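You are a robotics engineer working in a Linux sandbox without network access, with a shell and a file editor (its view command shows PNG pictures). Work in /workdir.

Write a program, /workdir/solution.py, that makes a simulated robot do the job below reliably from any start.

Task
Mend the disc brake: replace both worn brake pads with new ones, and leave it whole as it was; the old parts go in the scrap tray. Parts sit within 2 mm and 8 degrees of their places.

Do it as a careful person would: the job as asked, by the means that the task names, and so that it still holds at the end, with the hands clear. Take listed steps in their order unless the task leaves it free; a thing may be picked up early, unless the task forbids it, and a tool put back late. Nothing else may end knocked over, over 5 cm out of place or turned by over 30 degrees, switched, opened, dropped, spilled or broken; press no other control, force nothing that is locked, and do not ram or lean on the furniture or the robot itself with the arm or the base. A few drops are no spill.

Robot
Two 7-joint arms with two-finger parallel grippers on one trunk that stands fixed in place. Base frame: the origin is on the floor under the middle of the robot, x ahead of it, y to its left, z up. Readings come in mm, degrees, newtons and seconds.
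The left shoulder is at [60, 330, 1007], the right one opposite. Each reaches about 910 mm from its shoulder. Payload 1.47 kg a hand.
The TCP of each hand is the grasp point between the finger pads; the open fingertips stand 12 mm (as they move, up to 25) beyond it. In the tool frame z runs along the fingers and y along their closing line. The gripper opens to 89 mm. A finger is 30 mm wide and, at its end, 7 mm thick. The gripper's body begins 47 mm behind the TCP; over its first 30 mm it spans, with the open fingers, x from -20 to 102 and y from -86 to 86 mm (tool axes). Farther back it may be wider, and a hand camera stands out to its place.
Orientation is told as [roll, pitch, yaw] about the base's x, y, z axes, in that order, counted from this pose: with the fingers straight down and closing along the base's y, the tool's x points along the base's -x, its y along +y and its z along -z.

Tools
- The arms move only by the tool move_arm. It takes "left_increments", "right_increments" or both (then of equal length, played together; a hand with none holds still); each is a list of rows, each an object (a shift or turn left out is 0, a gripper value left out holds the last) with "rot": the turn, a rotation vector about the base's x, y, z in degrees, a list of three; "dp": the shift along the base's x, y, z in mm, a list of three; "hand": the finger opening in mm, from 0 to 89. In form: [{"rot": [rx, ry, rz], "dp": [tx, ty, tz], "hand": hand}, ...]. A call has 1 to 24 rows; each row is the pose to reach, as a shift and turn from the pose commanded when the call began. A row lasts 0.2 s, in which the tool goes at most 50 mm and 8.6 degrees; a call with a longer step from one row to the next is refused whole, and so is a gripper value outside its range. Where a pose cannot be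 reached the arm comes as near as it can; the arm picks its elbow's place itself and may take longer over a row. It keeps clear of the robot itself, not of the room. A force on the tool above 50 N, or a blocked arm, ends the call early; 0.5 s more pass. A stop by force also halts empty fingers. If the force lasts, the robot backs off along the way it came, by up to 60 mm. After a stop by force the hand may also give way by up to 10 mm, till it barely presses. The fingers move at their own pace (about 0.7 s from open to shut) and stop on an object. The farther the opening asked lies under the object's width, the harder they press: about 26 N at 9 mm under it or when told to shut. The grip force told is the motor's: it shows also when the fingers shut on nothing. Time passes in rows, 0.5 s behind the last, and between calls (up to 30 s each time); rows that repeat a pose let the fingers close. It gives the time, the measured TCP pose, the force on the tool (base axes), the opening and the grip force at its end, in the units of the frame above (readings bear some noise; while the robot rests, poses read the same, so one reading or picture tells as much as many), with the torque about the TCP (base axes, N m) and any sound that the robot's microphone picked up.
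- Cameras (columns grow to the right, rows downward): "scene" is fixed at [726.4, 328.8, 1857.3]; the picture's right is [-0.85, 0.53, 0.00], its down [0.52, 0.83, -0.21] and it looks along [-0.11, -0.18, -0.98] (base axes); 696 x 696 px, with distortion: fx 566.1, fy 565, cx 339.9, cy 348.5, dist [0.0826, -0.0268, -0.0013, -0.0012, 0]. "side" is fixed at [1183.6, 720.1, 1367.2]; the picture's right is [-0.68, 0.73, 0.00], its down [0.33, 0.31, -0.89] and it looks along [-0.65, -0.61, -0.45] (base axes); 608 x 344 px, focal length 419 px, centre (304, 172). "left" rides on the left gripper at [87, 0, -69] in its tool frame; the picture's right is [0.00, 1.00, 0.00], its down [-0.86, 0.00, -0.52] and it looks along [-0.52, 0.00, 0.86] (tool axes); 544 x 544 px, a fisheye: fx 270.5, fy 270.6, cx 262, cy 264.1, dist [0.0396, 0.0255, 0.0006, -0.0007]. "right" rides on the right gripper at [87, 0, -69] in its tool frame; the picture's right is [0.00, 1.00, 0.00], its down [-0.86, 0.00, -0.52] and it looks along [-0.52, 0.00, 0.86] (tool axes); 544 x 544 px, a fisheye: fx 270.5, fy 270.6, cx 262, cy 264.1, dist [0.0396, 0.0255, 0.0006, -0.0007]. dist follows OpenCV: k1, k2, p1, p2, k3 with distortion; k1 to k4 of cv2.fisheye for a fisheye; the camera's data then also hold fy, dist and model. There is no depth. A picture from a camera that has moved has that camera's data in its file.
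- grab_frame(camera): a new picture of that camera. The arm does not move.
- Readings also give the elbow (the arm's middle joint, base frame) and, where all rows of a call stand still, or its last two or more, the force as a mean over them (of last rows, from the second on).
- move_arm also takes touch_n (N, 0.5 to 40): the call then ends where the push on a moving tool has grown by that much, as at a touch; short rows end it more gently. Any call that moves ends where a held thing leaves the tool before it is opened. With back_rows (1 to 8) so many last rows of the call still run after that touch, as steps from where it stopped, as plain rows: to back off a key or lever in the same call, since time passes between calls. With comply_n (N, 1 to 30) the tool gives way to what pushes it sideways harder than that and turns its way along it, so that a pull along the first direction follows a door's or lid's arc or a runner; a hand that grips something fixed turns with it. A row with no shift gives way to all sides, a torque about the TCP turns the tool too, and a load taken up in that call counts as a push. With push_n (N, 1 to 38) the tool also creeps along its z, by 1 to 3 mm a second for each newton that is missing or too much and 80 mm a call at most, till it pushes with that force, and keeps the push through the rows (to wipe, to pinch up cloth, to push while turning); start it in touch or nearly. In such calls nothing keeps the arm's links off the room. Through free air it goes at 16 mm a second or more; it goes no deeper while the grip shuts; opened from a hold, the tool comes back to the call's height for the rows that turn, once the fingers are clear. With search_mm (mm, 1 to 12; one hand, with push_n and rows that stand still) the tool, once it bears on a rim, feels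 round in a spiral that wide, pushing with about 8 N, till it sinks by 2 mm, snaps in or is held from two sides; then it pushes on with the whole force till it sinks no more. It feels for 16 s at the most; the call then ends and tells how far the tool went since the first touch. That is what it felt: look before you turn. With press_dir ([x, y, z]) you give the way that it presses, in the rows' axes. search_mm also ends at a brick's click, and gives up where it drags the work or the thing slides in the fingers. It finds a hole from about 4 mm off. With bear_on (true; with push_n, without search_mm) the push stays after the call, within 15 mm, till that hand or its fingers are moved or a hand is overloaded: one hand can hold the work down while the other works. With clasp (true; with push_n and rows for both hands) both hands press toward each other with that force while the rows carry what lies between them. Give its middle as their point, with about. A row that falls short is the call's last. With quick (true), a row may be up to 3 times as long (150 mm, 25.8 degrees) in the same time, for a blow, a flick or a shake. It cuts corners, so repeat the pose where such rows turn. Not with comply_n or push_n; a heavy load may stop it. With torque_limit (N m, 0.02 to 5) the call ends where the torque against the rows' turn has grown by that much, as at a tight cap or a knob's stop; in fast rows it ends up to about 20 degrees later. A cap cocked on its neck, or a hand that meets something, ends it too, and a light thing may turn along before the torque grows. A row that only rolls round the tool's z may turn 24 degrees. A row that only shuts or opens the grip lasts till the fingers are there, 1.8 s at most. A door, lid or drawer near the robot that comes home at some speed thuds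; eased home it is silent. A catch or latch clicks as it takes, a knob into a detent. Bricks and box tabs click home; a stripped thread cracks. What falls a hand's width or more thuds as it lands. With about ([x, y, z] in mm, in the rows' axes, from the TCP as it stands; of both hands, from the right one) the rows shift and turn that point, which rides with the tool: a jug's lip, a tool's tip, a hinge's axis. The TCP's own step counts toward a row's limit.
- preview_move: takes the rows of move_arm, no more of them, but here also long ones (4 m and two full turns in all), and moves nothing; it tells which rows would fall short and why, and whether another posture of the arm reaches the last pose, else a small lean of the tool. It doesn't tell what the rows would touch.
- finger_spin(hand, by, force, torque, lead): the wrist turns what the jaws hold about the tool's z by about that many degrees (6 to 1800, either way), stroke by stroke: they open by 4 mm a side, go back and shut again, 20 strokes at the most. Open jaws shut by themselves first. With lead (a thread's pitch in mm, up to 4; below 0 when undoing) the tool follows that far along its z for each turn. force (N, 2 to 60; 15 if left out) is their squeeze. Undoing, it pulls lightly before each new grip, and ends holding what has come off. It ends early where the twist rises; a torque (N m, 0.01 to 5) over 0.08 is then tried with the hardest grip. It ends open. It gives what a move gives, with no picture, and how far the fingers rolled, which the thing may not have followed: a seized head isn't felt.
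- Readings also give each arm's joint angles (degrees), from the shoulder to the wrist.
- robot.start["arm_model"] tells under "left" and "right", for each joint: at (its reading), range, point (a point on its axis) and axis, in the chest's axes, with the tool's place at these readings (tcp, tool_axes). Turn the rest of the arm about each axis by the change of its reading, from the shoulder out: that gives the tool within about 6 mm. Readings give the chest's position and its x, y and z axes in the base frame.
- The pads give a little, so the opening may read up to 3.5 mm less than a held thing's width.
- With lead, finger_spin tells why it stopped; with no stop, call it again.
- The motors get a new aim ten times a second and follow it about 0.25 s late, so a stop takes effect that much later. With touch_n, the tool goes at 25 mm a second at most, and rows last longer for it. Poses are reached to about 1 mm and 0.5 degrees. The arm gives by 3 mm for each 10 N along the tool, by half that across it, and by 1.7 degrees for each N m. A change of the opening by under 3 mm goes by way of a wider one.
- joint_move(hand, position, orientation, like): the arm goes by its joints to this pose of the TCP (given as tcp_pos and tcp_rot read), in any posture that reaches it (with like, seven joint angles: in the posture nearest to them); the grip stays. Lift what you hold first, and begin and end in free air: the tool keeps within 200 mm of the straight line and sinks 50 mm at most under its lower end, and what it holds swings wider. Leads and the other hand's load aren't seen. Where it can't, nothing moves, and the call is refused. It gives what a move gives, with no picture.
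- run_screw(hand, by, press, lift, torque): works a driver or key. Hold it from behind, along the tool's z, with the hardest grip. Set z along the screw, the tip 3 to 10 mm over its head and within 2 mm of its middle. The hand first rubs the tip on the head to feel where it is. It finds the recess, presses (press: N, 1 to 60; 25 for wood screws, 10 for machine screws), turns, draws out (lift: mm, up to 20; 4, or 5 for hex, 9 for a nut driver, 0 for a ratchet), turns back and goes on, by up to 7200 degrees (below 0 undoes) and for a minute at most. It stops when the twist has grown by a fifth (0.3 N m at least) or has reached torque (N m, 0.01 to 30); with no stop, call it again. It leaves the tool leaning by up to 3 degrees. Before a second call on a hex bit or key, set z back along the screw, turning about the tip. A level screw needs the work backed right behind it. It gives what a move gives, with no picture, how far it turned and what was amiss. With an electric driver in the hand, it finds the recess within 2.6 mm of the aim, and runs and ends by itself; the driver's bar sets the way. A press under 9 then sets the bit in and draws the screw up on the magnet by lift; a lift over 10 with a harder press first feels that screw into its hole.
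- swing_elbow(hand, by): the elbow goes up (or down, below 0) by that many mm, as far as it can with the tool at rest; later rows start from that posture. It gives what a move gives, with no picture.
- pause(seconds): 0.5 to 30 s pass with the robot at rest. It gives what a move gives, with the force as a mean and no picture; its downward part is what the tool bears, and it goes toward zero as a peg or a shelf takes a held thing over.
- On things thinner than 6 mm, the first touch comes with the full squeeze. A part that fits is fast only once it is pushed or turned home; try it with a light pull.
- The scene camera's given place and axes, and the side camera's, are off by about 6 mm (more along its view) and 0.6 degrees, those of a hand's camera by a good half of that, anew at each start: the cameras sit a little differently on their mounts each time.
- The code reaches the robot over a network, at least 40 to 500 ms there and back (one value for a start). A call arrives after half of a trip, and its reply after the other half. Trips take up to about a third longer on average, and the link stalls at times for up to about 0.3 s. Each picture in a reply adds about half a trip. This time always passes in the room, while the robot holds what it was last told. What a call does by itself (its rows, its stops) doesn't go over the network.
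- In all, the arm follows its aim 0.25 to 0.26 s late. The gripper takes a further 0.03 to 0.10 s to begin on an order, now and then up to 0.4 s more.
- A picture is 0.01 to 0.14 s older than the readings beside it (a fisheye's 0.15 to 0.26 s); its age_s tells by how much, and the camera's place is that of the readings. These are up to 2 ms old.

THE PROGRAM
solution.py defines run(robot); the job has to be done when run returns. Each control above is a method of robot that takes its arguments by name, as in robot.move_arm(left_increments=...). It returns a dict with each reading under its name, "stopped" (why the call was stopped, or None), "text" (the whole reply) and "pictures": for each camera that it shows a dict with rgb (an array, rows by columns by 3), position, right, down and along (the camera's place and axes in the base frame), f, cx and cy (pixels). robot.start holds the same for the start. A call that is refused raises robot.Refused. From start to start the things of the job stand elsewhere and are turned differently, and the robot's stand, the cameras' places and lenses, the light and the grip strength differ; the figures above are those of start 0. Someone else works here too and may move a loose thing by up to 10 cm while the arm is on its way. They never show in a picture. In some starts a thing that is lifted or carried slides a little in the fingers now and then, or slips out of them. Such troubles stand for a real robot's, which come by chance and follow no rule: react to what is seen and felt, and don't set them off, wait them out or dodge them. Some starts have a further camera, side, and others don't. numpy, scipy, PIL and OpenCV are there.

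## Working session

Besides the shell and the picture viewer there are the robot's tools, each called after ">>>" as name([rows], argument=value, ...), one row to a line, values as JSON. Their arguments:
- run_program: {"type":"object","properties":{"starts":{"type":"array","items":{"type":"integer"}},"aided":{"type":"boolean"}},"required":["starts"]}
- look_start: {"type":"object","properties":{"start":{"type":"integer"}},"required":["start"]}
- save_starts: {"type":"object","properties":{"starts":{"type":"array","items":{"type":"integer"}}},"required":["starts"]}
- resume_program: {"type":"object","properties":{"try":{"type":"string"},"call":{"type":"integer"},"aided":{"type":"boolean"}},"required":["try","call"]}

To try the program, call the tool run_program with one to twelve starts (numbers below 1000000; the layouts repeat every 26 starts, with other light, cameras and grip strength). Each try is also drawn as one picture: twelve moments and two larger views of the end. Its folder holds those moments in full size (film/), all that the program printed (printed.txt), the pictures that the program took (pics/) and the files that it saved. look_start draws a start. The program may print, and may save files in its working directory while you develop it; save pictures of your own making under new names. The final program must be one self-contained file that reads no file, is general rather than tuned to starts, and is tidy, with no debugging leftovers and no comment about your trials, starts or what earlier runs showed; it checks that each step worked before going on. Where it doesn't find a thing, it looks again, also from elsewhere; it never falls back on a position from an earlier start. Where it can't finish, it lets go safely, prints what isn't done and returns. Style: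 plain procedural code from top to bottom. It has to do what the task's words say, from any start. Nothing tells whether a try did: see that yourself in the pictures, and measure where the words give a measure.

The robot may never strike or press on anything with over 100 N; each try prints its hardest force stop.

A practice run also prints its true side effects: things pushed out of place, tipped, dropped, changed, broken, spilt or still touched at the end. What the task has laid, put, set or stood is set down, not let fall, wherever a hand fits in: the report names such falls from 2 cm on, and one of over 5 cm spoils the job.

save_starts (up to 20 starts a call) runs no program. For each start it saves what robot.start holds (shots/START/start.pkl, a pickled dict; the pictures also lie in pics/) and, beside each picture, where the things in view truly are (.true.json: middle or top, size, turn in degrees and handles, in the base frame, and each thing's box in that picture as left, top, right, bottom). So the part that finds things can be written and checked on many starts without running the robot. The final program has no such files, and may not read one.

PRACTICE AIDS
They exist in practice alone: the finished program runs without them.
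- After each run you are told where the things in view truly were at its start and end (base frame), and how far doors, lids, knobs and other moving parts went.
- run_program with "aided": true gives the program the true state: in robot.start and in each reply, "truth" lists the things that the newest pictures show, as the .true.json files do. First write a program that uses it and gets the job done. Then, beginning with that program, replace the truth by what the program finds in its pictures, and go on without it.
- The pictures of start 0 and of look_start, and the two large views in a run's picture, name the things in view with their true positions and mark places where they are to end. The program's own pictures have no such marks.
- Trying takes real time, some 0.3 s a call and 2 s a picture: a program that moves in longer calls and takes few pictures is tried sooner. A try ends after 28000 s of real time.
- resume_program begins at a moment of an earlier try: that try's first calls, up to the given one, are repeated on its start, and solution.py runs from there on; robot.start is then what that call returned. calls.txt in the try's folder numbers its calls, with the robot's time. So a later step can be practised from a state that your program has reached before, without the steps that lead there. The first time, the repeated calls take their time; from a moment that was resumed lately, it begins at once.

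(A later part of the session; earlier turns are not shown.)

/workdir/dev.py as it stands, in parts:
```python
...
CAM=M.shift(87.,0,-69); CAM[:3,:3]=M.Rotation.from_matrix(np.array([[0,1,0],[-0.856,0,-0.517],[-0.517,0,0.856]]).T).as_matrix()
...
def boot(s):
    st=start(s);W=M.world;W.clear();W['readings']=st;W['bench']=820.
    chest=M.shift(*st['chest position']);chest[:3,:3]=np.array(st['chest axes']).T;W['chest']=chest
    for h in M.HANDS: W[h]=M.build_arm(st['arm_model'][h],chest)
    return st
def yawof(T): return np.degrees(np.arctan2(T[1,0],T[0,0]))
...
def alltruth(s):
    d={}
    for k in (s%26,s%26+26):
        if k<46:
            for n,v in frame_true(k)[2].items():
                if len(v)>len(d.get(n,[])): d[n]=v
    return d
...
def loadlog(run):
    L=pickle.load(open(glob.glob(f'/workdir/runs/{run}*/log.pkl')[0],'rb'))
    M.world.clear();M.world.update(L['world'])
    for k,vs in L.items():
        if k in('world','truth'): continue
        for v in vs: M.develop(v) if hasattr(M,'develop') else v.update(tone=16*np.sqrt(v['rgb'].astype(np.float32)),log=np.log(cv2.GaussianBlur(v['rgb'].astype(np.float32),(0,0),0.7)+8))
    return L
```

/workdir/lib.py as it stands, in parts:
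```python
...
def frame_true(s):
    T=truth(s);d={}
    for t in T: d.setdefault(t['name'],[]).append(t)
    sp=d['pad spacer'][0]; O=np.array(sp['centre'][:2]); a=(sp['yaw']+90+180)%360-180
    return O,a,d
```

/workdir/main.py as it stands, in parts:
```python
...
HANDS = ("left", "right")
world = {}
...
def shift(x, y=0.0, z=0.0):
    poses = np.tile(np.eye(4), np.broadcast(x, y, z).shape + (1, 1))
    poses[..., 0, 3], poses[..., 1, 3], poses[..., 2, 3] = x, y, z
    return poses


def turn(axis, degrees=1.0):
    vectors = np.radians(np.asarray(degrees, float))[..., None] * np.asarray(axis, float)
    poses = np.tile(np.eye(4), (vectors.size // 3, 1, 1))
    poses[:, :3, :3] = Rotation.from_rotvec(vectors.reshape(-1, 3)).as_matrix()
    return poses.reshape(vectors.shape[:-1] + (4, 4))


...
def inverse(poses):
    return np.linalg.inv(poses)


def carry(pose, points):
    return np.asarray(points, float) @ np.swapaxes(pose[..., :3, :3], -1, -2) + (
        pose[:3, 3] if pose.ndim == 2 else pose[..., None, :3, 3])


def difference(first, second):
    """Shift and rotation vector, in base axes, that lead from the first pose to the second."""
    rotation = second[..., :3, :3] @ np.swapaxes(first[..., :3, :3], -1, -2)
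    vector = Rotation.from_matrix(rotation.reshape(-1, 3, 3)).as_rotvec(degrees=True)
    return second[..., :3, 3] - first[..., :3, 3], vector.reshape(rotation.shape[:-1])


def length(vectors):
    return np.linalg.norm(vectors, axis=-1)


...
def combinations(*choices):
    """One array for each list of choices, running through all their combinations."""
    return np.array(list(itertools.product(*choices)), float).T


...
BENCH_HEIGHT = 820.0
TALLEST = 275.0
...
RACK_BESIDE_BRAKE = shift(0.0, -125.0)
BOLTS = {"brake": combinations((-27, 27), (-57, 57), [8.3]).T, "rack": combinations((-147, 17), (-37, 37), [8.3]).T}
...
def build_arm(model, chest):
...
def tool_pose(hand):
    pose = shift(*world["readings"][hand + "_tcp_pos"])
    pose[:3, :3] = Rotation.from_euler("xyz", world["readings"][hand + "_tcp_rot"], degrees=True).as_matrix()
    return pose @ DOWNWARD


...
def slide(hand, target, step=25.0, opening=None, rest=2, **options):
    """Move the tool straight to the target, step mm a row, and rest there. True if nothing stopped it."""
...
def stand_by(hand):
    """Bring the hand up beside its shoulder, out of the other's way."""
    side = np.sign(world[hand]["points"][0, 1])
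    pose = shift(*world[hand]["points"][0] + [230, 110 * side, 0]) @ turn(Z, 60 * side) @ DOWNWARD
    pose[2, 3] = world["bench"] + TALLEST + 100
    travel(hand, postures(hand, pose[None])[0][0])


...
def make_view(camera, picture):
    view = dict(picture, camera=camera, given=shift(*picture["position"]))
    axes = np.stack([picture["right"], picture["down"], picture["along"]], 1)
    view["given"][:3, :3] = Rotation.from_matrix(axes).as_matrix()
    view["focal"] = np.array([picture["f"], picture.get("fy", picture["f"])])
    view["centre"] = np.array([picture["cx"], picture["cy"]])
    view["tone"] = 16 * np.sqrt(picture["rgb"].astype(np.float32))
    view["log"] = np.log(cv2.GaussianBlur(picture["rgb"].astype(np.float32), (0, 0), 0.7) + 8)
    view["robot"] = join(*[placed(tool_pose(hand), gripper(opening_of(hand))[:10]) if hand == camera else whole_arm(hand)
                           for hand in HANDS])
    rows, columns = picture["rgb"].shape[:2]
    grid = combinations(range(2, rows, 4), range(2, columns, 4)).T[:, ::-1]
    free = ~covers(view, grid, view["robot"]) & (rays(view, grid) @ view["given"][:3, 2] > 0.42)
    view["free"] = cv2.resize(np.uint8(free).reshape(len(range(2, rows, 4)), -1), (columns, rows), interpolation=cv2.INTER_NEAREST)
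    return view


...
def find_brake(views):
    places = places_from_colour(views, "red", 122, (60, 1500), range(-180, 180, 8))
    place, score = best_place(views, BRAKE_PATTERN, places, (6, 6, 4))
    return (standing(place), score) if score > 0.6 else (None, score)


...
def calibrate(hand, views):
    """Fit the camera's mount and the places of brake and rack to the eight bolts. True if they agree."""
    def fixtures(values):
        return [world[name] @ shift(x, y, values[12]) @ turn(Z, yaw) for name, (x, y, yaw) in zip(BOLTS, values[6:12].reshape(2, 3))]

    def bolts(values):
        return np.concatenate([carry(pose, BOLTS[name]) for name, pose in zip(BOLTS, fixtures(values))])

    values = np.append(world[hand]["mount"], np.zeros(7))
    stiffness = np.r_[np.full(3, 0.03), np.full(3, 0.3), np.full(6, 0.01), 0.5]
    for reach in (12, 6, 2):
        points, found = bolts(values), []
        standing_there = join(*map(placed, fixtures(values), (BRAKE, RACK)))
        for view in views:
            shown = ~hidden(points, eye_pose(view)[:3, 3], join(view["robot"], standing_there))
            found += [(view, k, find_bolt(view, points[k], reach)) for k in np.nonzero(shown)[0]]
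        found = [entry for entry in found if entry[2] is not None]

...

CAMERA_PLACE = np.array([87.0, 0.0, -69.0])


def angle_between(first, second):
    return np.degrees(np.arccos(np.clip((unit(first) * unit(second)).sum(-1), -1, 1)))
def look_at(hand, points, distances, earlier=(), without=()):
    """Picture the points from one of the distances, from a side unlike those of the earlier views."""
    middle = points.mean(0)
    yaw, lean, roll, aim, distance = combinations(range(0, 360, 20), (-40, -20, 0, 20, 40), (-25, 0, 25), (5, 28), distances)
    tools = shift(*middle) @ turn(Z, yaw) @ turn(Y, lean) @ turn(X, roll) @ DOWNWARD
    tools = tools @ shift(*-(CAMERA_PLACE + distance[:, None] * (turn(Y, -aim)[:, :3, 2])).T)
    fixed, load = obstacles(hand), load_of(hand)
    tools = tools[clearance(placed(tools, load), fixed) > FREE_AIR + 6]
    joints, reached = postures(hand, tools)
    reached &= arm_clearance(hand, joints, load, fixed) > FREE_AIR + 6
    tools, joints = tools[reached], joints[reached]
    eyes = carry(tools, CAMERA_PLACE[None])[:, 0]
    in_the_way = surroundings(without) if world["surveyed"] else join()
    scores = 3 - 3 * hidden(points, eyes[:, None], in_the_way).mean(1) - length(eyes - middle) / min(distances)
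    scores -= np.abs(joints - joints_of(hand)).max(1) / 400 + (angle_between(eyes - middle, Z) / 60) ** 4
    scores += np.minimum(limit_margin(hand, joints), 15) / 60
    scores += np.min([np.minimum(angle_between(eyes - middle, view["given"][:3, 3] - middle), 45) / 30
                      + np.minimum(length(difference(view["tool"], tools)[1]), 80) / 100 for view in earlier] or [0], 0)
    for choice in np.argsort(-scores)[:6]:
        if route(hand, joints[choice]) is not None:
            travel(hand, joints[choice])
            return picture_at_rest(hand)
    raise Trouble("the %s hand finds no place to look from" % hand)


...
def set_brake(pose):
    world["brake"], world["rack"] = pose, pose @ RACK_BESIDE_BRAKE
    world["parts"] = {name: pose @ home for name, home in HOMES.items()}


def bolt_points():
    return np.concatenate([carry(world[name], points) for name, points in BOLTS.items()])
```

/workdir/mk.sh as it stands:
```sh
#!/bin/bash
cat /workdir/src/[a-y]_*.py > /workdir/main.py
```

```bash
cd /workdir; cat tail_collect.py tail_base.py dev.py lib.py; ls runs 2>/dev/null | head -30
```

```text
import pickle, time
def run(robot):
    np.set_printoptions(precision=2,suppress=True,linewidth=200)
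    st=robot.start
    world.update(robot=robot,readings=st,bench=BENCH_HEIGHT,surveyed=False,parts={},held=[])
    chest=shift(*st['chest position']);chest[:3,:3]=Rotation.from_matrix(np.array(st['chest axes']).T).as_matrix();world['chest']=chest
    for h in HANDS:
        world[h]=build_arm(st['arm_model'][h],chest);world[h]['aim']=tool_pose(h)
    V=[make_view(k,p) for k,p in st['pictures'].items()]
    log=dict(start=V[:],truth=st.get('truth'))
    def dump():
        def slim(v): return {k:x for k,x in v.items() if k not in('tone','log')}
        out={k:([slim(v) for v in x] if k not in('truth',) else x) for k,x in log.items()}
        out['world']={k:v for k,v in world.items() if k not in('robot',)}
        out['world']['readings']={k:v for k,v in world['readings'].items() if k!='pictures'}
        pickle.dump(out,open('log.pkl','wb'))
    try:
        for h in HANDS:
            up=world['bench']+TALLEST+60-world[h]['aim'][2,3]
            if up>0: slide(h,shift(0,0,up)@world[h]['aim'])
        B,sc=find_brake(V);print('brake',B[:3,3],sc);set_brake(B)
        cost={h:max(length(p-world[h]['points'][0]) for p in (B[:3,3],))-(15 if h=='right' else 0) for h in HANDS}
        hand=min(cost,key=cost.get); 
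        if cost['right']<620: hand='right'
        other=HANDS[1-HANDS.index(hand)];print(cost,hand)
        stand_by(other)
        O=[take_picture('scene')]
        O.append(look_at(hand,bolt_points(),(420,480,540)))
        O.append(look_at(hand,carry(B,[[20,120,60]]),(420,480,540),O[1:]))
        log['over']=O
        B,sc=find_brake(V+O);set_brake(B);print('brake',B[:3,3],sc)
        for n,f in (('tray',find_tray),('bottle',find_bottle),('leaflet',find_leaflet)):
            world[n],sc=f(V+O);print(n,None if world[n] is None else (inverse(B)@world[n])[:3,3],sc)
        if world['leaflet'] is None or world['bottle'] is None: return
        world['surveyed']=True
        C=[];log['cal']=C
        for i in range(5): C.append(look_at(hand,bolt_points(),(210,260),C))
        B,sc=find_brake(C);set_brake(B);print('brake',B[:3,3],sc)
        print(calibrate(hand,C),world['brake'][:3,3],(inverse(world['brake'])@world['rack'])[:3,3],np.degrees(np.arctan2(world['brake'][1,0],world['brake'][0,0])))
        s=st.get('truth');s=s['things'] if isinstance(s,dict) else s
        for i,t in enumerate([t for t in s if t['name']=='new brake pad']):
            P=[];log['pad%d'%i]=P
            pts=np.array(t['centre'])+combinations((-15,0,15),(-15,0,15),[6]).T
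            for k in range(2): P.append(look_at(hand,pts,(130,170),P))
        stand_by(hand)
    finally: dump()


import pickle, time
np.set_printoptions(precision=2,suppress=True,linewidth=200)
CAM=shift(87.,0,-69); CAM[:3,:3]=Rotation.from_matrix(np.array([[0,1,0],[-0.856,0,-0.517],[-0.517,0,0.856]]).T).as_matrix()
def boot(robot):
    st=robot.start
    world.update(robot=robot,readings=st,bench=BENCH_HEIGHT,surveyed=False,parts={},held=[])
    chest=shift(*st['chest position']);chest[:3,:3]=Rotation.from_matrix(np.array(st['chest axes']).T).as_matrix();world['chest']=chest
    for h in HANDS:
        world[h]=build_arm(st['arm_model'][h],chest);world[h]['aim']=tool_pose(h)
import lib, numpy as np, cv2, itertools
from lib import start, frame_true, save, grid, loadpic
np.set_printoptions(precision=2,suppress=True,linewidth=200)
def wire(im,c,boxes,col,scale=1,off=(0,0)):
    for b in boxes:
        for ax in range(3):
            for s in itertools.product((-1,1),repeat=2):
                w=np.zeros((8,3));w[:,ax]=np.linspace(-1,1,8);w[:,[a for a in range(3) if a!=ax]]=s
                P=(w*b[3,:3])@b[:3,:3].T+b[:3,3]
                if ((P-c['position'])@c['along']).min()<10: continue
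                uv=(lib.project(c,P)+.5)*scale-.5+off
                if np.abs(uv).max()<5000: cv2.polylines(im,[np.int32(uv*8)],False,col,1,cv2.LINE_AA,3)
import main as M
def oldview(path,tool=None,opening=89):
    c=loadpic(path); cam=c.get('camera') or path.split('_')[-1][:-4]
    g=M.shift(*c['position']); g[:3,:3]=M.Rotation.from_matrix(np.stack([c['right'],c['down'],c['along']],1)).as_matrix()
    t=g@M.inverse(CAM)
    M.tool_pose=lambda h:t; M.opening_of=lambda h:opening
    return M.make_view(cam,c)
CAM=M.shift(87.,0,-69); CAM[:3,:3]=M.Rotation.from_matrix(np.array([[0,1,0],[-0.856,0,-0.517],[-0.517,0,0.856]]).T).as_matrix()
def asdict(v):
    e=M.eye_pose(v); c=dict(v); c['position']=e[:3,3]; c['right'],c['down'],c['along']=e[:3,:3].T; return c
def closeup(v,target,mm=70,size=480,boxes=(),others=None,gamma=0.6,wires=(),text=None):
    c=asdict(v); target=np.array(target,float); d=np.linalg.norm(c['position']-target)
    w=lib.virt(c,target,-c['down'],size*d/mm,(size,size)); im=(255*(w['rgb']/255.)**gamma).astype(np.uint8)
    for b in boxes:
        i,wh,ax=M.outer_edges(b); P=M.box_points(b,i,wh)
        P=P[M.outline(v,b,P,b[i,:3,ax],M.join() if others is None else others)[0]]
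        for u in lib.project(w,P) if len(P) else []:
            if abs(u).max()<5000: cv2.circle(im,(int(u[0]*8),int(u[1]*8)),int(8*size/400),(255,255,0),-1,cv2.LINE_AA,3)
    for b in wires: wire(im,w,b,(0,255,0))
    if text: cv2.putText(im,text,(3,16),0,0.5,(255,255,255),1,cv2.LINE_AA)
    return im
def boot(s):
    st=start(s);W=M.world;W.clear();W['readings']=st;W['bench']=820.
    chest=M.shift(*st['chest position']);chest[:3,:3]=np.array(st['chest axes']).T;W['chest']=chest
    for h in M.HANDS: W[h]=M.build_arm(st['arm_model'][h],chest)
    return st
def yawof(T): return np.degrees(np.arctan2(T[1,0],T[0,0]))
def wrap(a,p=360): return (a+p/2)%p-p/2
def alltruth(s):
    d={}
    for k in (s%26,s%26+26):
        if k<46:
            for n,v in frame_true(k)[2].items():
                if len(v)>len(d.get(n,[])): d[n]=v
    return d
import pickle, glob
def loadlog(run):
    L=pickle.load(open(glob.glob(f'/workdir/runs/{run}*/log.pkl')[0],'rb'))
    M.world.clear();M.world.update(L['world'])
    for k,vs in L.items():
        if k in('world','truth'): continue
        for v in vs: M.develop(v) if hasattr(M,'develop') else v.update(tone=16*np.sqrt(v['rgb'].astype(np.float32)),log=np.log(cv2.GaussianBlur(v['rgb'].astype(np.float32),(0,0),0.7)+8))
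    return L
import pickle, json, glob, numpy as np, cv2
def start(s): return pickle.load(open(f'/workdir/shots/{s}/start.pkl','rb'))
def truth(s):
    allt=[]
    for f in glob.glob(f'/workdir/shots/{s}/pics/*.true.json'):
        for t in json.load(open(f))['things']:
            t=dict(t); t.pop('box',None)
            if t not in allt: allt.append(t)
    return allt
def project(c,P):
    P=np.atleast_2d(np.asarray(P,float))-np.asarray(c['position'])
    x=P@np.asarray(c['right']);y=P@np.asarray(c['down']);z=P@np.asarray(c['along'])
    fy=c.get('fy',c['f']); m=c.get('model')
    if m=='fisheye':
        r=np.hypot(x,y)+1e-12; th=np.arctan2(r,z); k=c['dist']
        td=th*(1+k[0]*th**2+k[1]*th**4+k[2]*th**6+k[3]*th**8)
        a=x/r*td;b=y/r*td
    else:
        a=x/z;b=y/z
        if 'dist' in c:
            k=c['dist'];r2=a*a+b*b;g=1+k[0]*r2+k[1]*r2**2+k[4]*r2**3
            a,b=a*g+2*k[2]*a*b+k[3]*(r2+2*a*a), b*g+k[2]*(r2+2*b*b)+2*k[3]*a*b
    return np.stack([c['f']*a+c['cx'],fy*b+c['cy']],-1)
def save(n,rgb): cv2.imwrite(n,np.ascontiguousarray(rgb[...,::-1]))
def loadpic(p):
    c=json.load(open(p.replace('.png','.json')))
    c={k:(np.array(v) if isinstance(v,list) else v) for k,v in c.items()}
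    c['rgb']=cv2.imread(p)[...,::-1].copy()
    return c
def ortho(c,ctr,half,res=2.0,z=None):
    n=int(2*half*res)
    u=(np.arange(n)-n/2+.5)/res
    X,Y=np.meshgrid(u,u)
    P=np.stack([ctr[0]-Y,ctr[1]-X,np.full_like(X,ctr[2])],-1).reshape(-1,3)
    uv=project(c,P).reshape(n,n,2).astype(np.float32)
    return cv2.remap(c['rgb'],uv[...,0],uv[...,1],cv2.INTER_CUBIC)
def crop(c,P,half=80,scale=6,gamma=1.0):
    u,v=project(c,P)[0]
    M=np.array([[scale,0,(half-u)*scale],[0,scale,(half-v)*scale]],float)
    im=cv2.warpAffine(c['rgb'],M,(int(2*half*scale),)*2,flags=cv2.INTER_CUBIC)
    if gamma!=1: im=(255*(im/255.)**gamma).astype(np.uint8)
    return im
def grid(ims,n):
    ims=list(ims)
    while len(ims)%n: ims.append(ims[0]*0)
    return np.vstack([np.hstack(ims[i:i+n]) for i in range(0,len(ims),n)])
from scipy.spatial.transform import Rotation as Rot
R0=np.diag([-1.,1,-1])
def rpy2R(r): return Rot.from_euler('xyz',r,degrees=True).as_matrix()@R0
def virt(c,target,up,f,size):
    # re-render as a pinhole camera looking at target
    a=np.array(target,float)-c['position'];a/=np.linalg.norm(a)
    r=np.cross(a,up);r/=np.linalg.norm(r);d=np.cross(a,r)
    W,H=size
    X,Y=np.meshgrid((np.arange(W)-W/2)/f,(np.arange(H)-H/2)/f)
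    P=c['position']+100*(a+X[...,None]*r+Y[...,None]*d)
    uv=project(c,P.reshape(-1,3)).reshape(H,W,2).astype(np.float32)
    return dict(rgb=cv2.remap(c['rgb'],uv[...,0],uv[...,1],cv2.INTER_CUBIC),position=c['position'],right=r,down=d,along=a,f=f,cx=W/2,cy=H/2)
def planeview(c,o,ex,ey,xr,yr,res,gamma=1,gridstep=10):
    # picture on the plane o+x*ex+y*ey; y upward
    xs=np.arange(xr[0],xr[1],1/res);ys=np.arange(yr[1],yr[0],-1/res)
    X,Y=np.meshgrid(xs,ys)
    P=np.array(o,float)+X[...,None]*np.array(ex)+Y[...,None]*np.array(ey)
    uv=project(c,P.reshape(-1,3)).reshape(*X.shape,2).astype(np.float32)
    im=cv2.remap(c['rgb'],uv[...,0],uv[...,1],cv2.INTER_CUBIC)
    im=(255*(im/255.)**gamma).astype(np.uint8)
    if gridstep:
        ov=im.copy()
        for x in np.arange(np.ceil(xr[0]/gridstep)*gridstep,xr[1],gridstep):
            u=int(round((x-xr[0])*res));cv2.line(ov,(u,0),(u,im.shape[0]),(0,255,0),1)
        for y in np.arange(np.ceil(yr[0]/gridstep)*gridstep,yr[1],gridstep):
            v=int(round((yr[1]-y)*res));cv2.line(ov,(0,v),(im.shape[1],v),(0,255,0),1)
        im=cv2.addWeighted(ov,0.35,im,0.65,0)
        for x in np.arange(np.ceil(xr[0]/gridstep)*gridstep,xr[1],gridstep):
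            u=int(round((x-xr[0])*res));cv2.putText(im,'%g'%x,(u+1,12),0,0.38,(255,255,0),1)
        for y in np.arange(np.ceil(yr[0]/gridstep)*gridstep,yr[1],gridstep):
            v=int(round((yr[1]-y)*res));cv2.putText(im,'%g'%y,(0,v-1),0,0.38,(255,255,0),1)
    return im
def frame_true(s):
    T=truth(s);d={}
    for t in T: d.setdefault(t['name'],[]).append(t)
    sp=d['pad spacer'][0]; O=np.array(sp['centre'][:2]); a=(sp['yaw']+90+180)%360-180
    return O,a,d
003_start0
004_start15
005_start9
006_start6
007_start6
008_start6
009_start6
011_start0
011_start3
012_start0
```

View /workdir/start0/pics/000_scene.png

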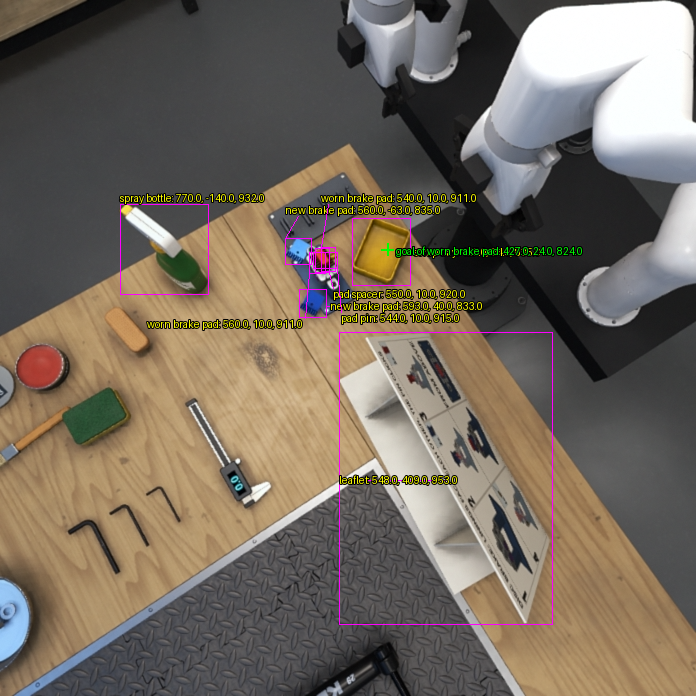

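```bash
cd /workdir; cat solution.py | tail -40; cat runs/012_start0/printed.txt | head -80; ls runs/011_start0 runs/011_start0/pics
```

```text
    world["readings"] = world["robot"].pause(seconds=0.5)
    return dict(take_picture(hand), tool=tool_pose(hand))


def set_brake(pose):
    world["brake"], world["rack"] = pose, pose @ RACK_BESIDE_BRAKE
    world["parts"] = {name: pose @ home for name, home in HOMES.items()}


def bolt_points():
    return np.concatenate([carry(world[name], points) for name, points in BOLTS.items()])



import pickle, time
np.set_printoptions(precision=2,suppress=True,linewidth=200)
CAM=shift(87.,0,-69); CAM[:3,:3]=Rotation.from_matrix(np.array([[0,1,0],[-0.856,0,-0.517],[-0.517,0,0.856]]).T).as_matrix()
def boot(robot):
    st=robot.start
    world.update(robot=robot,readings=st,bench=BENCH_HEIGHT,surveyed=False,parts={},held=[])
    chest=shift(*st['chest position']);chest[:3,:3]=Rotation.from_matrix(np.array(st['chest axes']).T).as_matrix();world['chest']=chest
    for h in HANDS:
        world[h]=build_arm(st['arm_model'][h],chest);world[h]['aim']=tool_pose(h)
def run(robot):
    boot(robot);h='right';stand_by('left')
    def rep(tag,pic=True):
        a=world[h]['aim'][:3,3]
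        s=f"{tag} t={world['readings']['t']:.1f} tcp {tool_pose(h)[:3,3]-a} fk {tool_at(h,joints_of(h)[None])[0,:3,3]-a}"
        if pic:
            r=robot.grab_frame(camera=h);v=make_view(h,r['pictures'][h]);s+=f" cam {(v['given']@inverse(CAM))[:3,3]-a} {list(r.keys())[:6]}"
        print(s)
    for p,y in (([450,-100,1100],-20),([500,-50,1080],-60),([420,-150,1120],-120)):
        T=shift(*p)@turn(Z,y)@DOWNWARD
        world['surveyed']=True
        travel(h,postures(h,T[None])[0][0],T);rep('jm',False)
        for i in range(3): world['readings']=robot.pause(seconds=0.5);rep(' pause')
        slide(h,shift(0,0,-30)@T,step=10);rep('slide',False)
        for i in range(2): world['readings']=robot.pause(seconds=0.5);rep(' pause')
        slide(h,shift(0,0,-32)@T,step=1);rep('slide',False)
        for i in range(1): world['readings']=robot.pause(seconds=0.5);rep(' pause')
jm t=3.7 tcp [ 0.7  0.9 -0.1] fk [ 0.79 -0.12  0.08]
 pause t=4.8 tcp [ 0.3  0.6 -0.3] fk [ 1.   -0.49 -0.34] cam [ 0.46 -0.45 -0.69] ['stopped', 'text', 'taken', 'truth', 'pictures']
 pause t=6.2 tcp [ 0.3  0.7 -0.3] fk [ 1.   -0.49 -0.34] cam [ 0.46 -0.55 -0.69] ['stopped', 'text', 'taken', 'truth', 'pictures']
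 pause t=7.6 tcp [ 0.3  0.6 -0.3] fk [ 1.   -0.49 -0.34] cam [ 0.46 -0.55 -0.69] ['stopped', 'text', 'taken', 'truth', 'pictures']
slide t=9.5 tcp [-0.3 -0.5  0.4] fk [ 0.03 -1.06 -0.12]
 pause t=10.6 tcp [-0.3 -0.5  0.5] fk [ 0.03 -1.06 -0.12] cam [-0.05 -1.13  0.1 ] ['stopped', 'text', 'taken', 'truth', 'pictures']
 pause t=12.0 tcp [-0.3 -0.5  0.5] fk [ 0.03 -1.06 -0.12] cam [-0.04 -1.12  0.1 ] ['stopped', 'text', 'taken', 'truth', 'pictures']
slide t=13.7 tcp [-0.3 -0.4  0.4] fk [ 0.08 -1.03  0.04]
 pause t=14.8 tcp [-0.3 -0.4  0.4] fk [ 0.08 -1.03  0.04] cam [ 0.04 -1.24  0.09] ['stopped', 'text', 'taken', 'truth', 'pictures']
jm t=16.8 tcp [ 0.3  0.4 -0.4] fk [ 0.65  0.5  -0.1 ]
 pause t=17.9 tcp [ 0.1  0.2 -0.3] fk [ 0.41 -0.73 -0.67] cam [ 0.16 -0.62 -0.85] ['stopped', 'text', 'taken', 'truth', 'pictures']
 pause t=19.3 tcp [ 0.1  0.2 -0.3] fk [ 0.41 -0.73 -0.67] cam [ 0.16 -0.63 -0.84] ['stopped', 'text', 'taken', 'truth', 'pictures']
 pause t=20.7 tcp [ 0.1  0.2 -0.3] fk [ 0.41 -0.73 -0.67] cam [ 0.16 -0.63 -0.85] ['stopped', 'text', 'taken', 'truth', 'pictures']
slide t=22.5 tcp [-0.3 -0.6  0.5] fk [-0.1  -0.91  0.51]
 pause t=23.7 tcp [-0.3 -0.6  0.5] fk [-0.1  -0.91  0.51] cam [-0.52 -1.64  0.08] ['stopped', 'text', 'taken', 'truth', 'pictures']
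 pause t=25.1 tcp [-0.3 -0.6  0.5] fk [-0.1  -0.91  0.51] cam [-0.52 -1.64  0.08] ['stopped', 'text', 'taken', 'truth', 'pictures']
slide t=26.7 tcp [ 0.1  0.3 -0.1] fk [ 0.3   0.4  -0.27]
 pause t=27.9 tcp [ 0.1  0.3 -0.1] fk [0.24 0.36 0.65] cam [ 0.06 -0.74 -0.44] ['stopped', 'text', 'taken', 'truth', 'pictures']
jm t=30.1 tcp [-0.2  0.2  0. ] fk [-0.19  0.62  0.44]
 pause t=31.2 tcp [0.2 0.1 0.4] fk [0.21 0.01 0.34] cam [-0.26 -0.74 -0.07] ['stopped', 'text', 'taken', 'truth', 'pictures']
 pause t=32.6 tcp [0.1 0.1 0.5] fk [0.21 0.01 0.34] cam [-0.35 -0.74  0.02] ['stopped', 'text', 'taken', 'truth', 'pictures']
 pause t=34.0 tcp [0.1 0.1 0.5] fk [0.21 0.01 0.34] cam [-0.35 -0.74 -0.07] ['stopped', 'text', 'taken', 'truth', 'pictures']
slide t=35.8 tcp [ 0.1  0.1 -1.1] fk [-0.05 -0.08 -1.65]
 pause t=37.0 tcp [ 0.1  0.1 -1. ] fk [ 0.28  0.08 -0.91] cam [-0.16 -0.63 -1.48] ['stopped', 'text', 'taken', 'truth', 'pictures']
 pause t=38.4 tcp [ 0.1  0.1 -1. ] fk [ 0.28  0.08 -0.91] cam [-0.16 -0.63 -1.48] ['stopped', 'text', 'taken', 'truth', 'pictures']
slide t=40.0 tcp [-0.1  0.1  0. ] fk [0.25 0.07 0.57]
 pause t=41.2 tcp [-0.1  0.1  0. ] fk [0.25 0.07 0.57] cam [-0.27 -0.72 -0.68] ['stopped', 'text', 'taken', 'truth', 'pictures']
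runs/011_start0:
calls.txt
film
film.png
log.pkl
pics
printed.txt
solution.py

runs/011_start0/pics:
000_left.json
000_left.png
000_right.json
000_right.png
000_scene.json
000_scene.png
000_side.json
000_side.png
003_scene.json
003_scene.png
006_right.json
006_right.png
011_right.json
011_right.png
015_right.json
015_right.png
019_right.json
019_right.png
022_right.json
022_right.png
026_right.json
026_right.png
029_right.json
029_right.png
033_right.json
033_right.png
038_right.json
038_right.png
042_right.json
042_right.png
047_right.json
047_right.png
```

```bash
cd /workdir; cat > t5.py <<'E'
from dev import *
import sys
for run,s in (('011_start0',0),('011_start3',3)):
  for mode in ('given','tool','mix'):
    L=loadlog(run); W=M.world; C=L['cal']; hand=C[0]['camera']
    for v in C:
        t=v['tool']@CAM
        if mode=='given': print((v['given']@M.inverse(CAM))[:3,3]-v['tool'][:3,3], M.difference(t,v['given'])[1])
        if mode=='tool': v['given']=t
        if mode=='mix':
            g=v['given']@M.inverse(CAM); g[:3,3]=v['tool'][:3,3]; v['given']=g@CAM
    W[hand]['mount']=np.zeros(6)
    print(mode,M.calibrate(hand,C)); print('   ',W['brake'][:3,3],yawof(W['brake']),(M.inverse(W['brake'])@W['rack'])[:3,3])
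  T=L['truth'];T=T['things'] if isinstance(T,dict) else T
  for t in T: print(t['name'],t['centre'],t.get('yaw'))
E
./mk.sh; OMP_NUM_THREADS=1 python3 t5.py; cat runs/011_start0/pics/019_right.json
```

```text
[-0.17 -0.85 -0.52] [ 0.03  0.01 -0.01]
[-0.18 -0.64 -0.19] [ 0.06  0.04 -0.08]
[-0.07 -0.3  -0.38] [ 0.05  0.05 -0.07]
[-0.14 -0.8  -0.37] [0.   0.04 0.02]
[-0.28 -0.94 -0.62] [ 0.08  0.05 -0.02]
CAL 30 25 0.171 [ 2.51  4.69 -6.54 -0.04  0.03  0.65 -0.33  3.71 -0.56 -1.64  3.56 -0.79 -0.3 ]
given True
    [549.91   9.33 819.7 ] 0.03586696257534245 [  -0.08 -125.15    0.  ]
CAL 30 24 0.209 [ 3.02  4.53 -6.66 -0.1  -0.06  0.58 -0.06  4.32 -0.57 -1.25  4.13 -0.71  0.14]
tool True
    [550.17   9.94 820.14] 0.0311346557889076 [   0.05 -125.19    0.  ]
CAL 30 24 0.171 [ 2.61  4.58 -6.54 -0.07  0.02  0.63 -0.1   4.41 -0.59 -1.29  3.52 -1.05  0.12]
mix True
    [550.13  10.03 820.12] 0.014195131924654818 [   0.1  -125.89    0.  ]
pad spacer [550.0, 10.0, 920.0] -90.0
new brake pad [560.0, -63.0, 835.0] 117.0
new brake pad [593.0, 40.0, 833.0] 117.0
pad pin [544.0, 10.0, 915.0] -90.0
worn brake pad [560.0, 10.0, 911.0] -90.0
worn brake pad [540.0, 10.0, 911.0] 90.0
{"position": [534.2, -204.8, 976.7], "right": [-0.9843, -0.1764, -0.0009], "down": [-0.0583, 0.3203, 0.9455], "along": [-0.1665, 0.9307, -0.3256], "f": 270.5, "cx": 262.0, "cy": 264.1, "fy": 270.6, "dist": [0.0396, 0.0255, 0.0006, -0.0007], "model": "fisheye", "age_s": 0.209}Traceback (most recent call last):
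  File "/workdir/t5.py", line 15, in <module>
    for t in T: print(t['name'],t['centre'],t.get('yaw'))
                                ~^^^^^^^^^^
KeyError: 'centre'
```

```bash
cd /workdir; cat > t6.py <<'E'
from dev import *
for s in range(0,46,3):
    st=boot(s)
    out=[]
    for h in M.HANDS:
        p=st['pictures'][h]; T=M.tool_pose(h)
        out.append(np.r_[M.carry(M.inverse(T),[p['position']])[0], T[:3,:3].T@np.array(p['along']), p['f']])
    print(s,*out,p['rgb'].shape,p.get('model'))
for s in range(26):
    O,a,d=frame_true(s); d=alltruth(s); B=M.shift(*O,820)@M.turn(M.Z,a)
    print(s,O,a,[ (M.carry(M.inverse(B),[t['centre']])[0].round(0).tolist(),t['yaw'],t['size']) for t in d.get('new brake pad',[])], [M.carry(M.inverse(B),[t['centre']])[0].round(0).tolist() for k in d if 'tray' in k for t in d[k] if 'centre' in t])
E
OMP_NUM_THREADS=1 python3 t6.py
```

```text
0 [ 85.4    0.   -68.7   -0.52   0.     0.86 270.5 ] [ 86.9   -0.7  -68.7   -0.52   0.     0.86 270.5 ] (544, 544, 3) fisheye
3 [ 85.9   -0.8  -68.9   -0.52  -0.     0.86 270.5 ] [ 87.1   -0.65 -68.8   -0.52   0.     0.86 270.5 ] (544, 544, 3) fisheye
6 [ 85.2    0.1  -68.8   -0.52  -0.     0.86 270.5 ] [ 86.7   -0.5  -68.7   -0.52   0.     0.86 270.5 ] (544, 544, 3) fisheye
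9 [ 87.7    0.3  -68.8   -0.52   0.     0.86 270.5 ] [ 86.1    0.7  -68.7   -0.52   0.     0.86 270.5 ] (544, 544, 3) fisheye
12 [ 87.48   0.15 -68.95  -0.52   0.     0.86 270.5 ] [ 86.2    0.4  -68.8   -0.52  -0.     0.86 270.5 ] (544, 544, 3) fisheye
15 [ 86.8   -0.3  -68.1   -0.52   0.     0.86 270.5 ] [ 88.6   -0.8  -67.5   -0.52   0.     0.86 270.5 ] (544, 544, 3) fisheye
18 [ 87.5    0.7  -69.1   -0.52   0.     0.86 270.5 ] [ 86.3    0.5  -68.6   -0.52   0.     0.86 270.5 ] (544, 544, 3) fisheye
21 [ 87.5   -0.4  -68.9   -0.52  -0.     0.86 270.5 ] [ 86.5    0.5  -69.2   -0.52  -0.     0.86 270.5 ] (544, 544, 3) fisheye
24 [ 87.     0.8  -68.8   -0.52   0.     0.86 270.5 ] [ 86.2    0.3  -68.8   -0.52  -0.     0.86 270.5 ] (544, 544, 3) fisheye
27 [ 87.4   -0.4  -69.    -0.52   0.     0.86 270.5 ] [ 87.1    0.3  -68.7   -0.52   0.     0.86 270.5 ] (544, 544, 3) fisheye
30 [ 87.1   -0.9  -68.8   -0.52   0.     0.86 270.5 ] [ 87.3    0.2  -69.    -0.52   0.     0.86 270.5 ] (544, 544, 3) fisheye
33 [ 86.3   -1.   -68.9   -0.52  -0.     0.86 270.5 ] [ 87.     0.   -68.9   -0.52  -0.     0.86 270.5 ] (544, 544, 3) fisheye
36 [ 86.3   -0.8  -68.8   -0.52  -0.     0.86 270.5 ] [ 87.2   -0.1  -68.9   -0.52  -0.     0.86 270.5 ] (544, 544, 3) fisheye
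39 [ 85.6   -0.4  -68.8   -0.52  -0.     0.86 270.5 ] [ 87.2   -0.1  -68.7   -0.52  -0.     0.86 270.5 ] (544, 544, 3) fisheye
42 [ 87.6    0.2  -69.    -0.52  -0.     0.86 270.5 ] [ 86.6    0.6  -68.9   -0.52  -0.     0.86 270.5 ] (544, 544, 3) fisheye
45 [ 86.8   -1.1  -68.9   -0.52  -0.     0.86 270.5 ] [ 87.6    0.05 -68.4   -0.52  -0.     0.86 270.5 ] (544, 544, 3) fisheye
0 [550.  10.] 0.0 [([10.0, -73.0, 15.0], 117.0, [34.0, 14.0, 42.0]), ([43.0, 30.0, 13.0], 117.0, [34.0, 14.0, 42.0])] [[-123.0, 14.0, 15.0]]
1 [400.  60.] 0.0 [([-20.0, 77.0, 12.0], 108.0, [34.0, 14.0, 42.0]), ([-128.0, -160.0, 15.0], -28.0, [34.0, 14.0, 42.0])] [[-115.0, 135.0, 15.0]]
2 [ 660. -100.] -90.0 [([-37.0, 29.0, 15.0], -37.0, [34.0, 14.0, 42.0]), ([-101.0, -179.0, 8.0], -179.0, [34.0, 14.0, 42.0])] []
3 [660.  50.] -90.0 [([88.0, -130.0, 7.0], 163.0, [34.0, 14.0, 42.0]), ([-98.0, -178.0, 11.0], 47.0, [34.0, 14.0, 42.0])] []
4 [ 573. -431.] -135.0 [([-93.0, 56.0, 7.0], 32.0, [34.0, 14.0, 42.0]), ([-156.0, -96.0, 6.0], -80.0, [34.0, 14.0, 42.0])] [[70.0, -125.0, 15.0]]
5 [660. -50.] -90.0 [([-84.0, -55.0, 7.0], 5.0, [34.0, 14.0, 42.0]), ([20.0, -87.0, 15.0], 155.0, [34.0, 14.0, 42.0])] []
6 [550.  10.] 0.0 [([-150.0, -181.0, 13.0], 40.0, [34.0, 14.0, 42.0]), ([62.0, -146.0, 7.0], 74.0, [34.0, 14.0, 42.0])] [[-115.0, 135.0, 15.0]]
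7 [550.  10.] 0.0 [([36.0, -134.0, 11.0], -176.0, [34.0, 14.0, 42.0]), ([-103.0, 27.0, 7.0], 99.0, [34.0, 14.0, 42.0])] [[-115.0, 135.0, 15.0]]
8 [ 550. -190.] 0.0 [([34.0, -45.0, 13.0], -79.0, [34.0, 14.0, 42.0]), ([-92.0, 44.0, 7.0], -61.0, [34.0, 14.0, 42.0])] [[86.0, 46.0, 15.0]]
9 [650.  10.] 0.0 [([-163.0, -146.0, 13.0], -131.0, [34.0, 14.0, 42.0]), ([-107.0, -5.0, 7.0], -90.0, [34.0, 14.0, 42.0])] [[-115.0, 135.0, 15.0]]
10 [537. -99.] -45.0 [([-21.0, -74.0, 15.0], 56.0, [34.0, 14.0, 42.0]), ([-109.0, 18.0, 7.0], 129.0, [34.0, 14.0, 42.0])] [[-115.0, 136.0, 15.0]]
11 [ 660. -100.] -90.0 [([-38.0, -177.0, 13.0], -70.0, [34.0, 14.0, 42.0]), ([40.0, -121.0, 11.0], -75.0, [34.0, 14.0, 42.0])] [[-110.0, 17.0, 15.0]]
12 [650.  10.] 0.0 [([90.0, -115.0, 7.0], -95.0, [34.0, 14.0, 42.0]), ([-29.0, 107.0, 7.0], -108.0, [34.0, 14.0, 42.0])] [[-137.0, -17.0, 15.0]]
13 [500. -40.] 0.0 [([-127.0, 32.0, 7.0], -179.0, [34.0, 14.0, 42.0]), ([39.0, -78.0, 11.0], 164.0, [34.0, 14.0, 42.0])] [[-115.0, 135.0, 15.0]]
14 [600. -40.] 0.0 [([-28.0, 83.0, 11.0], 165.0, [34.0, 14.0, 42.0]), ([-61.0, -89.0, 11.0], -66.0, [34.0, 14.0, 42.0])] [[-115.0, 135.0, 15.0]]
15 [450.  10.] 0.0 [([-16.0, 127.0, 7.0], -39.0, [34.0, 14.0, 42.0]), ([78.0, -120.0, 7.0], 26.0, [34.0, 14.0, 42.0])] [[-115.0, 135.0, 15.0]]
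16 [400. -40.] 0.0 [([-42.0, -62.0, 15.0], 15.0, [34.0, 14.0, 42.0]), ([21.0, 101.0, 7.0], 3.0, [34.0, 14.0, 42.0])] [[-115.0, 135.0, 15.0]]
17 [500. -40.] 0.0 [([-95.0, 8.0, 7.0], 34.0, [34.0, 14.0, 42.0]), ([9.0, -70.0, 15.0], -85.0, [34.0, 14.0, 42.0])] [[-115.0, 135.0, 15.0]]
18 [600.  60.] 0.0 [([7.0, -63.0, 29.0], -64.0, [34.0, 14.0, 42.0]), ([-145.0, -190.0, 10.0], 123.0, [34.0, 14.0, 42.0])] [[-115.0, 135.0, 15.0]]
19 [ 660. -100.] -90.0 [([-148.0, 27.0, 7.0], 20.0, [34.0, 14.0, 42.0]), ([-69.0, -37.0, 7.0], 174.0, [34.0, 14.0, 42.0])] []
20 [450.  10.] 0.0 [([-30.0, -57.0, 15.0], 76.0, [34.0, 14.0, 42.0]), ([87.0, -20.0, 7.0], 7.0, [34.0, 14.0, 42.0])] [[-115.0, 135.0, 15.0]]
21 [660. -50.] -90.0 [([116.0, 0.0, 7.0], 21.0, [34.0, 14.0, 42.0]), ([79.0, -63.0, 7.0], -111.0, [34.0, 14.0, 42.0])] []
22 [ 467. -467.] -135.0 [([73.0, 78.0, 7.0], -128.0, [34.0, 14.0, 42.0]), ([-103.0, -178.0, 13.0], -3.0, [34.0, 14.0, 42.0])] [[-114.0, 21.0, 15.0]]
23 [660.  50.] -90.0 [([-114.0, -76.0, 13.0], -96.0, [34.0, 14.0, 42.0]), ([-69.0, -70.0, 13.0], 144.0, [34.0, 14.0, 42.0])] []
24 [608. -28.] -45.0 [([95.0, -70.0, 7.0], -102.0, [34.0, 14.0, 42.0]), ([-34.0, 120.0, 7.0], 36.0, [34.0, 14.0, 42.0])] [[-112.0, 1.0, 15.0]]
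25 [650.  10.] 0.0 [([-2.0, -142.0, 23.0], -81.0, [34.0, 14.0, 42.0]), ([-80.0, -170.0, 6.0], 149.0, [34.0, 14.0, 42.0])] [[-115.0, 135.0, 15.0]]
```

```bash
cd /workdir; python3 - <<'E'
import re
p='src/e_pictures.py';s=open(p).read()
s=s.replace('''    view = dict(picture, camera=camera, given=shift(*picture["position"]))
''','''    place = carry(tool_pose(camera), world[camera]["lens"]) if camera in HANDS else picture["position"]
    view = dict(picture, camera=camera, given=shift(*place))
''')
open(p,'w').write(s)
p='src/f_find.py';s=open(p).read()
s=s.replace('''        return [world[name] @ shift(x, y, values[12]) @ turn(Z, yaw) for name, (x, y, yaw) in zip(BOLTS, values[6:12].reshape(2, 3))]
''','''        brake = world["brake"] @ shift(*values[6:9]) @ turn(Z, values[9])
        return brake, brake @ RACK_BESIDE_BRAKE @ shift(*values[10:12]) @ turn(Z, values[12])
''')
s=s.replace('''    stiffness = np.r_[np.full(3, 0.03), np.full(3, 0.3), np.full(6, 0.01), 0.5]''','''    stiffness = np.repeat([0.03, 0.3, 0.01, 0.5, 0.01, 0.6, 1.2], [3, 3, 2, 1, 1, 2, 1])''')
open(p,'w').write(s)
p='src/g_survey.py';s=open(p).read()
s=s.replace('''CAMERA_PLACE = np.array([87.0, 0.0, -69.0])


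''','')
s=s.replace('CAMERA_PLACE[None]','world[hand]["lens"][None]').replace('CAMERA_PLACE','world[hand]["lens"]')
s+='''

def wake(robot):
    """Take in the robot's build and state. Returns the first views."""
    start = robot.start
    chest = shift(*start["chest position"])
    chest[:3, :3] = Rotation.from_matrix(np.array(start["chest axes"]).T).as_matrix()
    world.update(robot=robot, readings=start, chest=chest, bench=BENCH_HEIGHT, surveyed=False, parts={}, held=[])
    for hand in HANDS:
        world[hand] = build_arm(start["arm_model"][hand], chest)
        world[hand].update(aim=tool_pose(hand), lens=carry(inverse(tool_pose(hand)), start["pictures"][hand]["position"]))
    return [make_view(camera, picture) for camera, picture in start["pictures"].items()]
'''
open(p,'w').write(s)
E
cat > tail_collect.py <<'E'


import pickle, time
TRUTH=[]
def take_picture(camera):
    r=world["robot"].grab_frame(camera=camera)
    for t in r.get('truth') or []:
        t={k:v for k,v in t.items() if k!='box'}
        if t not in TRUTH: TRUTH.append(t)
    return make_view(camera, r["pictures"][camera])
def run(robot):
    np.set_printoptions(precision=2,suppress=True,linewidth=200)
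    V=wake(robot)
    log=dict(start=V[:],truth=TRUTH)
    for t in robot.start['truth']:
        t={k:v for k,v in t.items() if k!='box'}
        if t not in TRUTH: TRUTH.append(t)
    def dump():
        def slim(v): return {k:x for k,x in v.items() if k not in('tone','log')}
        out={k:([slim(v) for v in x] if k not in('truth',) else x) for k,x in log.items()}
        out['world']={k:v for k,v in world.items() if k not in('robot','dbg')}
        out['world']['readings']={k:v for k,v in world['readings'].items() if k!='pictures'}
        pickle.dump(out,open('log.pkl','wb'))
    try:
        for h in HANDS:
            up=world['bench']+TALLEST+60-world[h]['aim'][2,3]
            if up>0: slide(h,shift(0,0,up)@world[h]['aim'])
        B,sc=find_brake(V);print('brake',B[:3,3],sc);set_brake(B)
        cost={h:max(length(p-world[h]['points'][0]) for p in (B[:3,3],))-(15 if h=='right' else 0) for h in HANDS}
        hand=min(cost,key=cost.get); 
        if cost['right']<620: hand='right'
        other=HANDS[1-HANDS.index(hand)];print(cost,hand)
        stand_by(other)
        O=[take_picture('scene')]
        O.append(look_at(hand,bolt_points(),(420,480,540)))
        O.append(look_at(hand,carry(B,[[20,120,60]]),(420,480,540),O[1:]))
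        log['over']=O
        B,sc=find_brake(V+O);set_brake(B);print('brake',B[:3,3],sc)
        for n,f in (('tray',find_tray),('bottle',find_bottle),('leaflet',find_leaflet)):
            world[n],sc=f(V+O);print(n,None if world[n] is None else (inverse(B)@world[n])[:3,3],sc)
        for t in TRUTH:
            if 'bottle' in t['name']: world['bottle']=shift(*t['centre'][:2],820.)
        if world['leaflet'] is None or world['bottle'] is None: return
        world['surveyed']=True
        C=[];log['cal']=C
        for i in range(5): C.append(look_at(hand,bolt_points(),(210,260),C))
        B,sc=find_brake(C);set_brake(B);print('brake',B[:3,3],sc)
        print(calibrate(hand,C),world['brake'][:3,3],(inverse(world['brake'])@world['rack'])[:3,3],np.degrees(np.arctan2(world['brake'][1,0],world['brake'][0,0])))
        for i,t in enumerate([t for t in TRUTH if t['name']=='new brake pad'][:2]):
            P=[];log['pad%d'%i]=P
            pts=np.array(t['centre'])+combinations((-15,0,15),(-15,0,15),[6]).T
            for k in range(3): P.append(look_at(hand,pts,(130,170),P))
        stand_by(hand)
    finally: dump()
E
./mk.sh; cat main.py tail_collect.py > solution.py; python3 -c "import solution"; df -h /workdir | tail -1; du -sh runs/011_start0
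```

```text
/dev/vda        252G  1.9G   80G   3% /
30M	runs/011_start0
```

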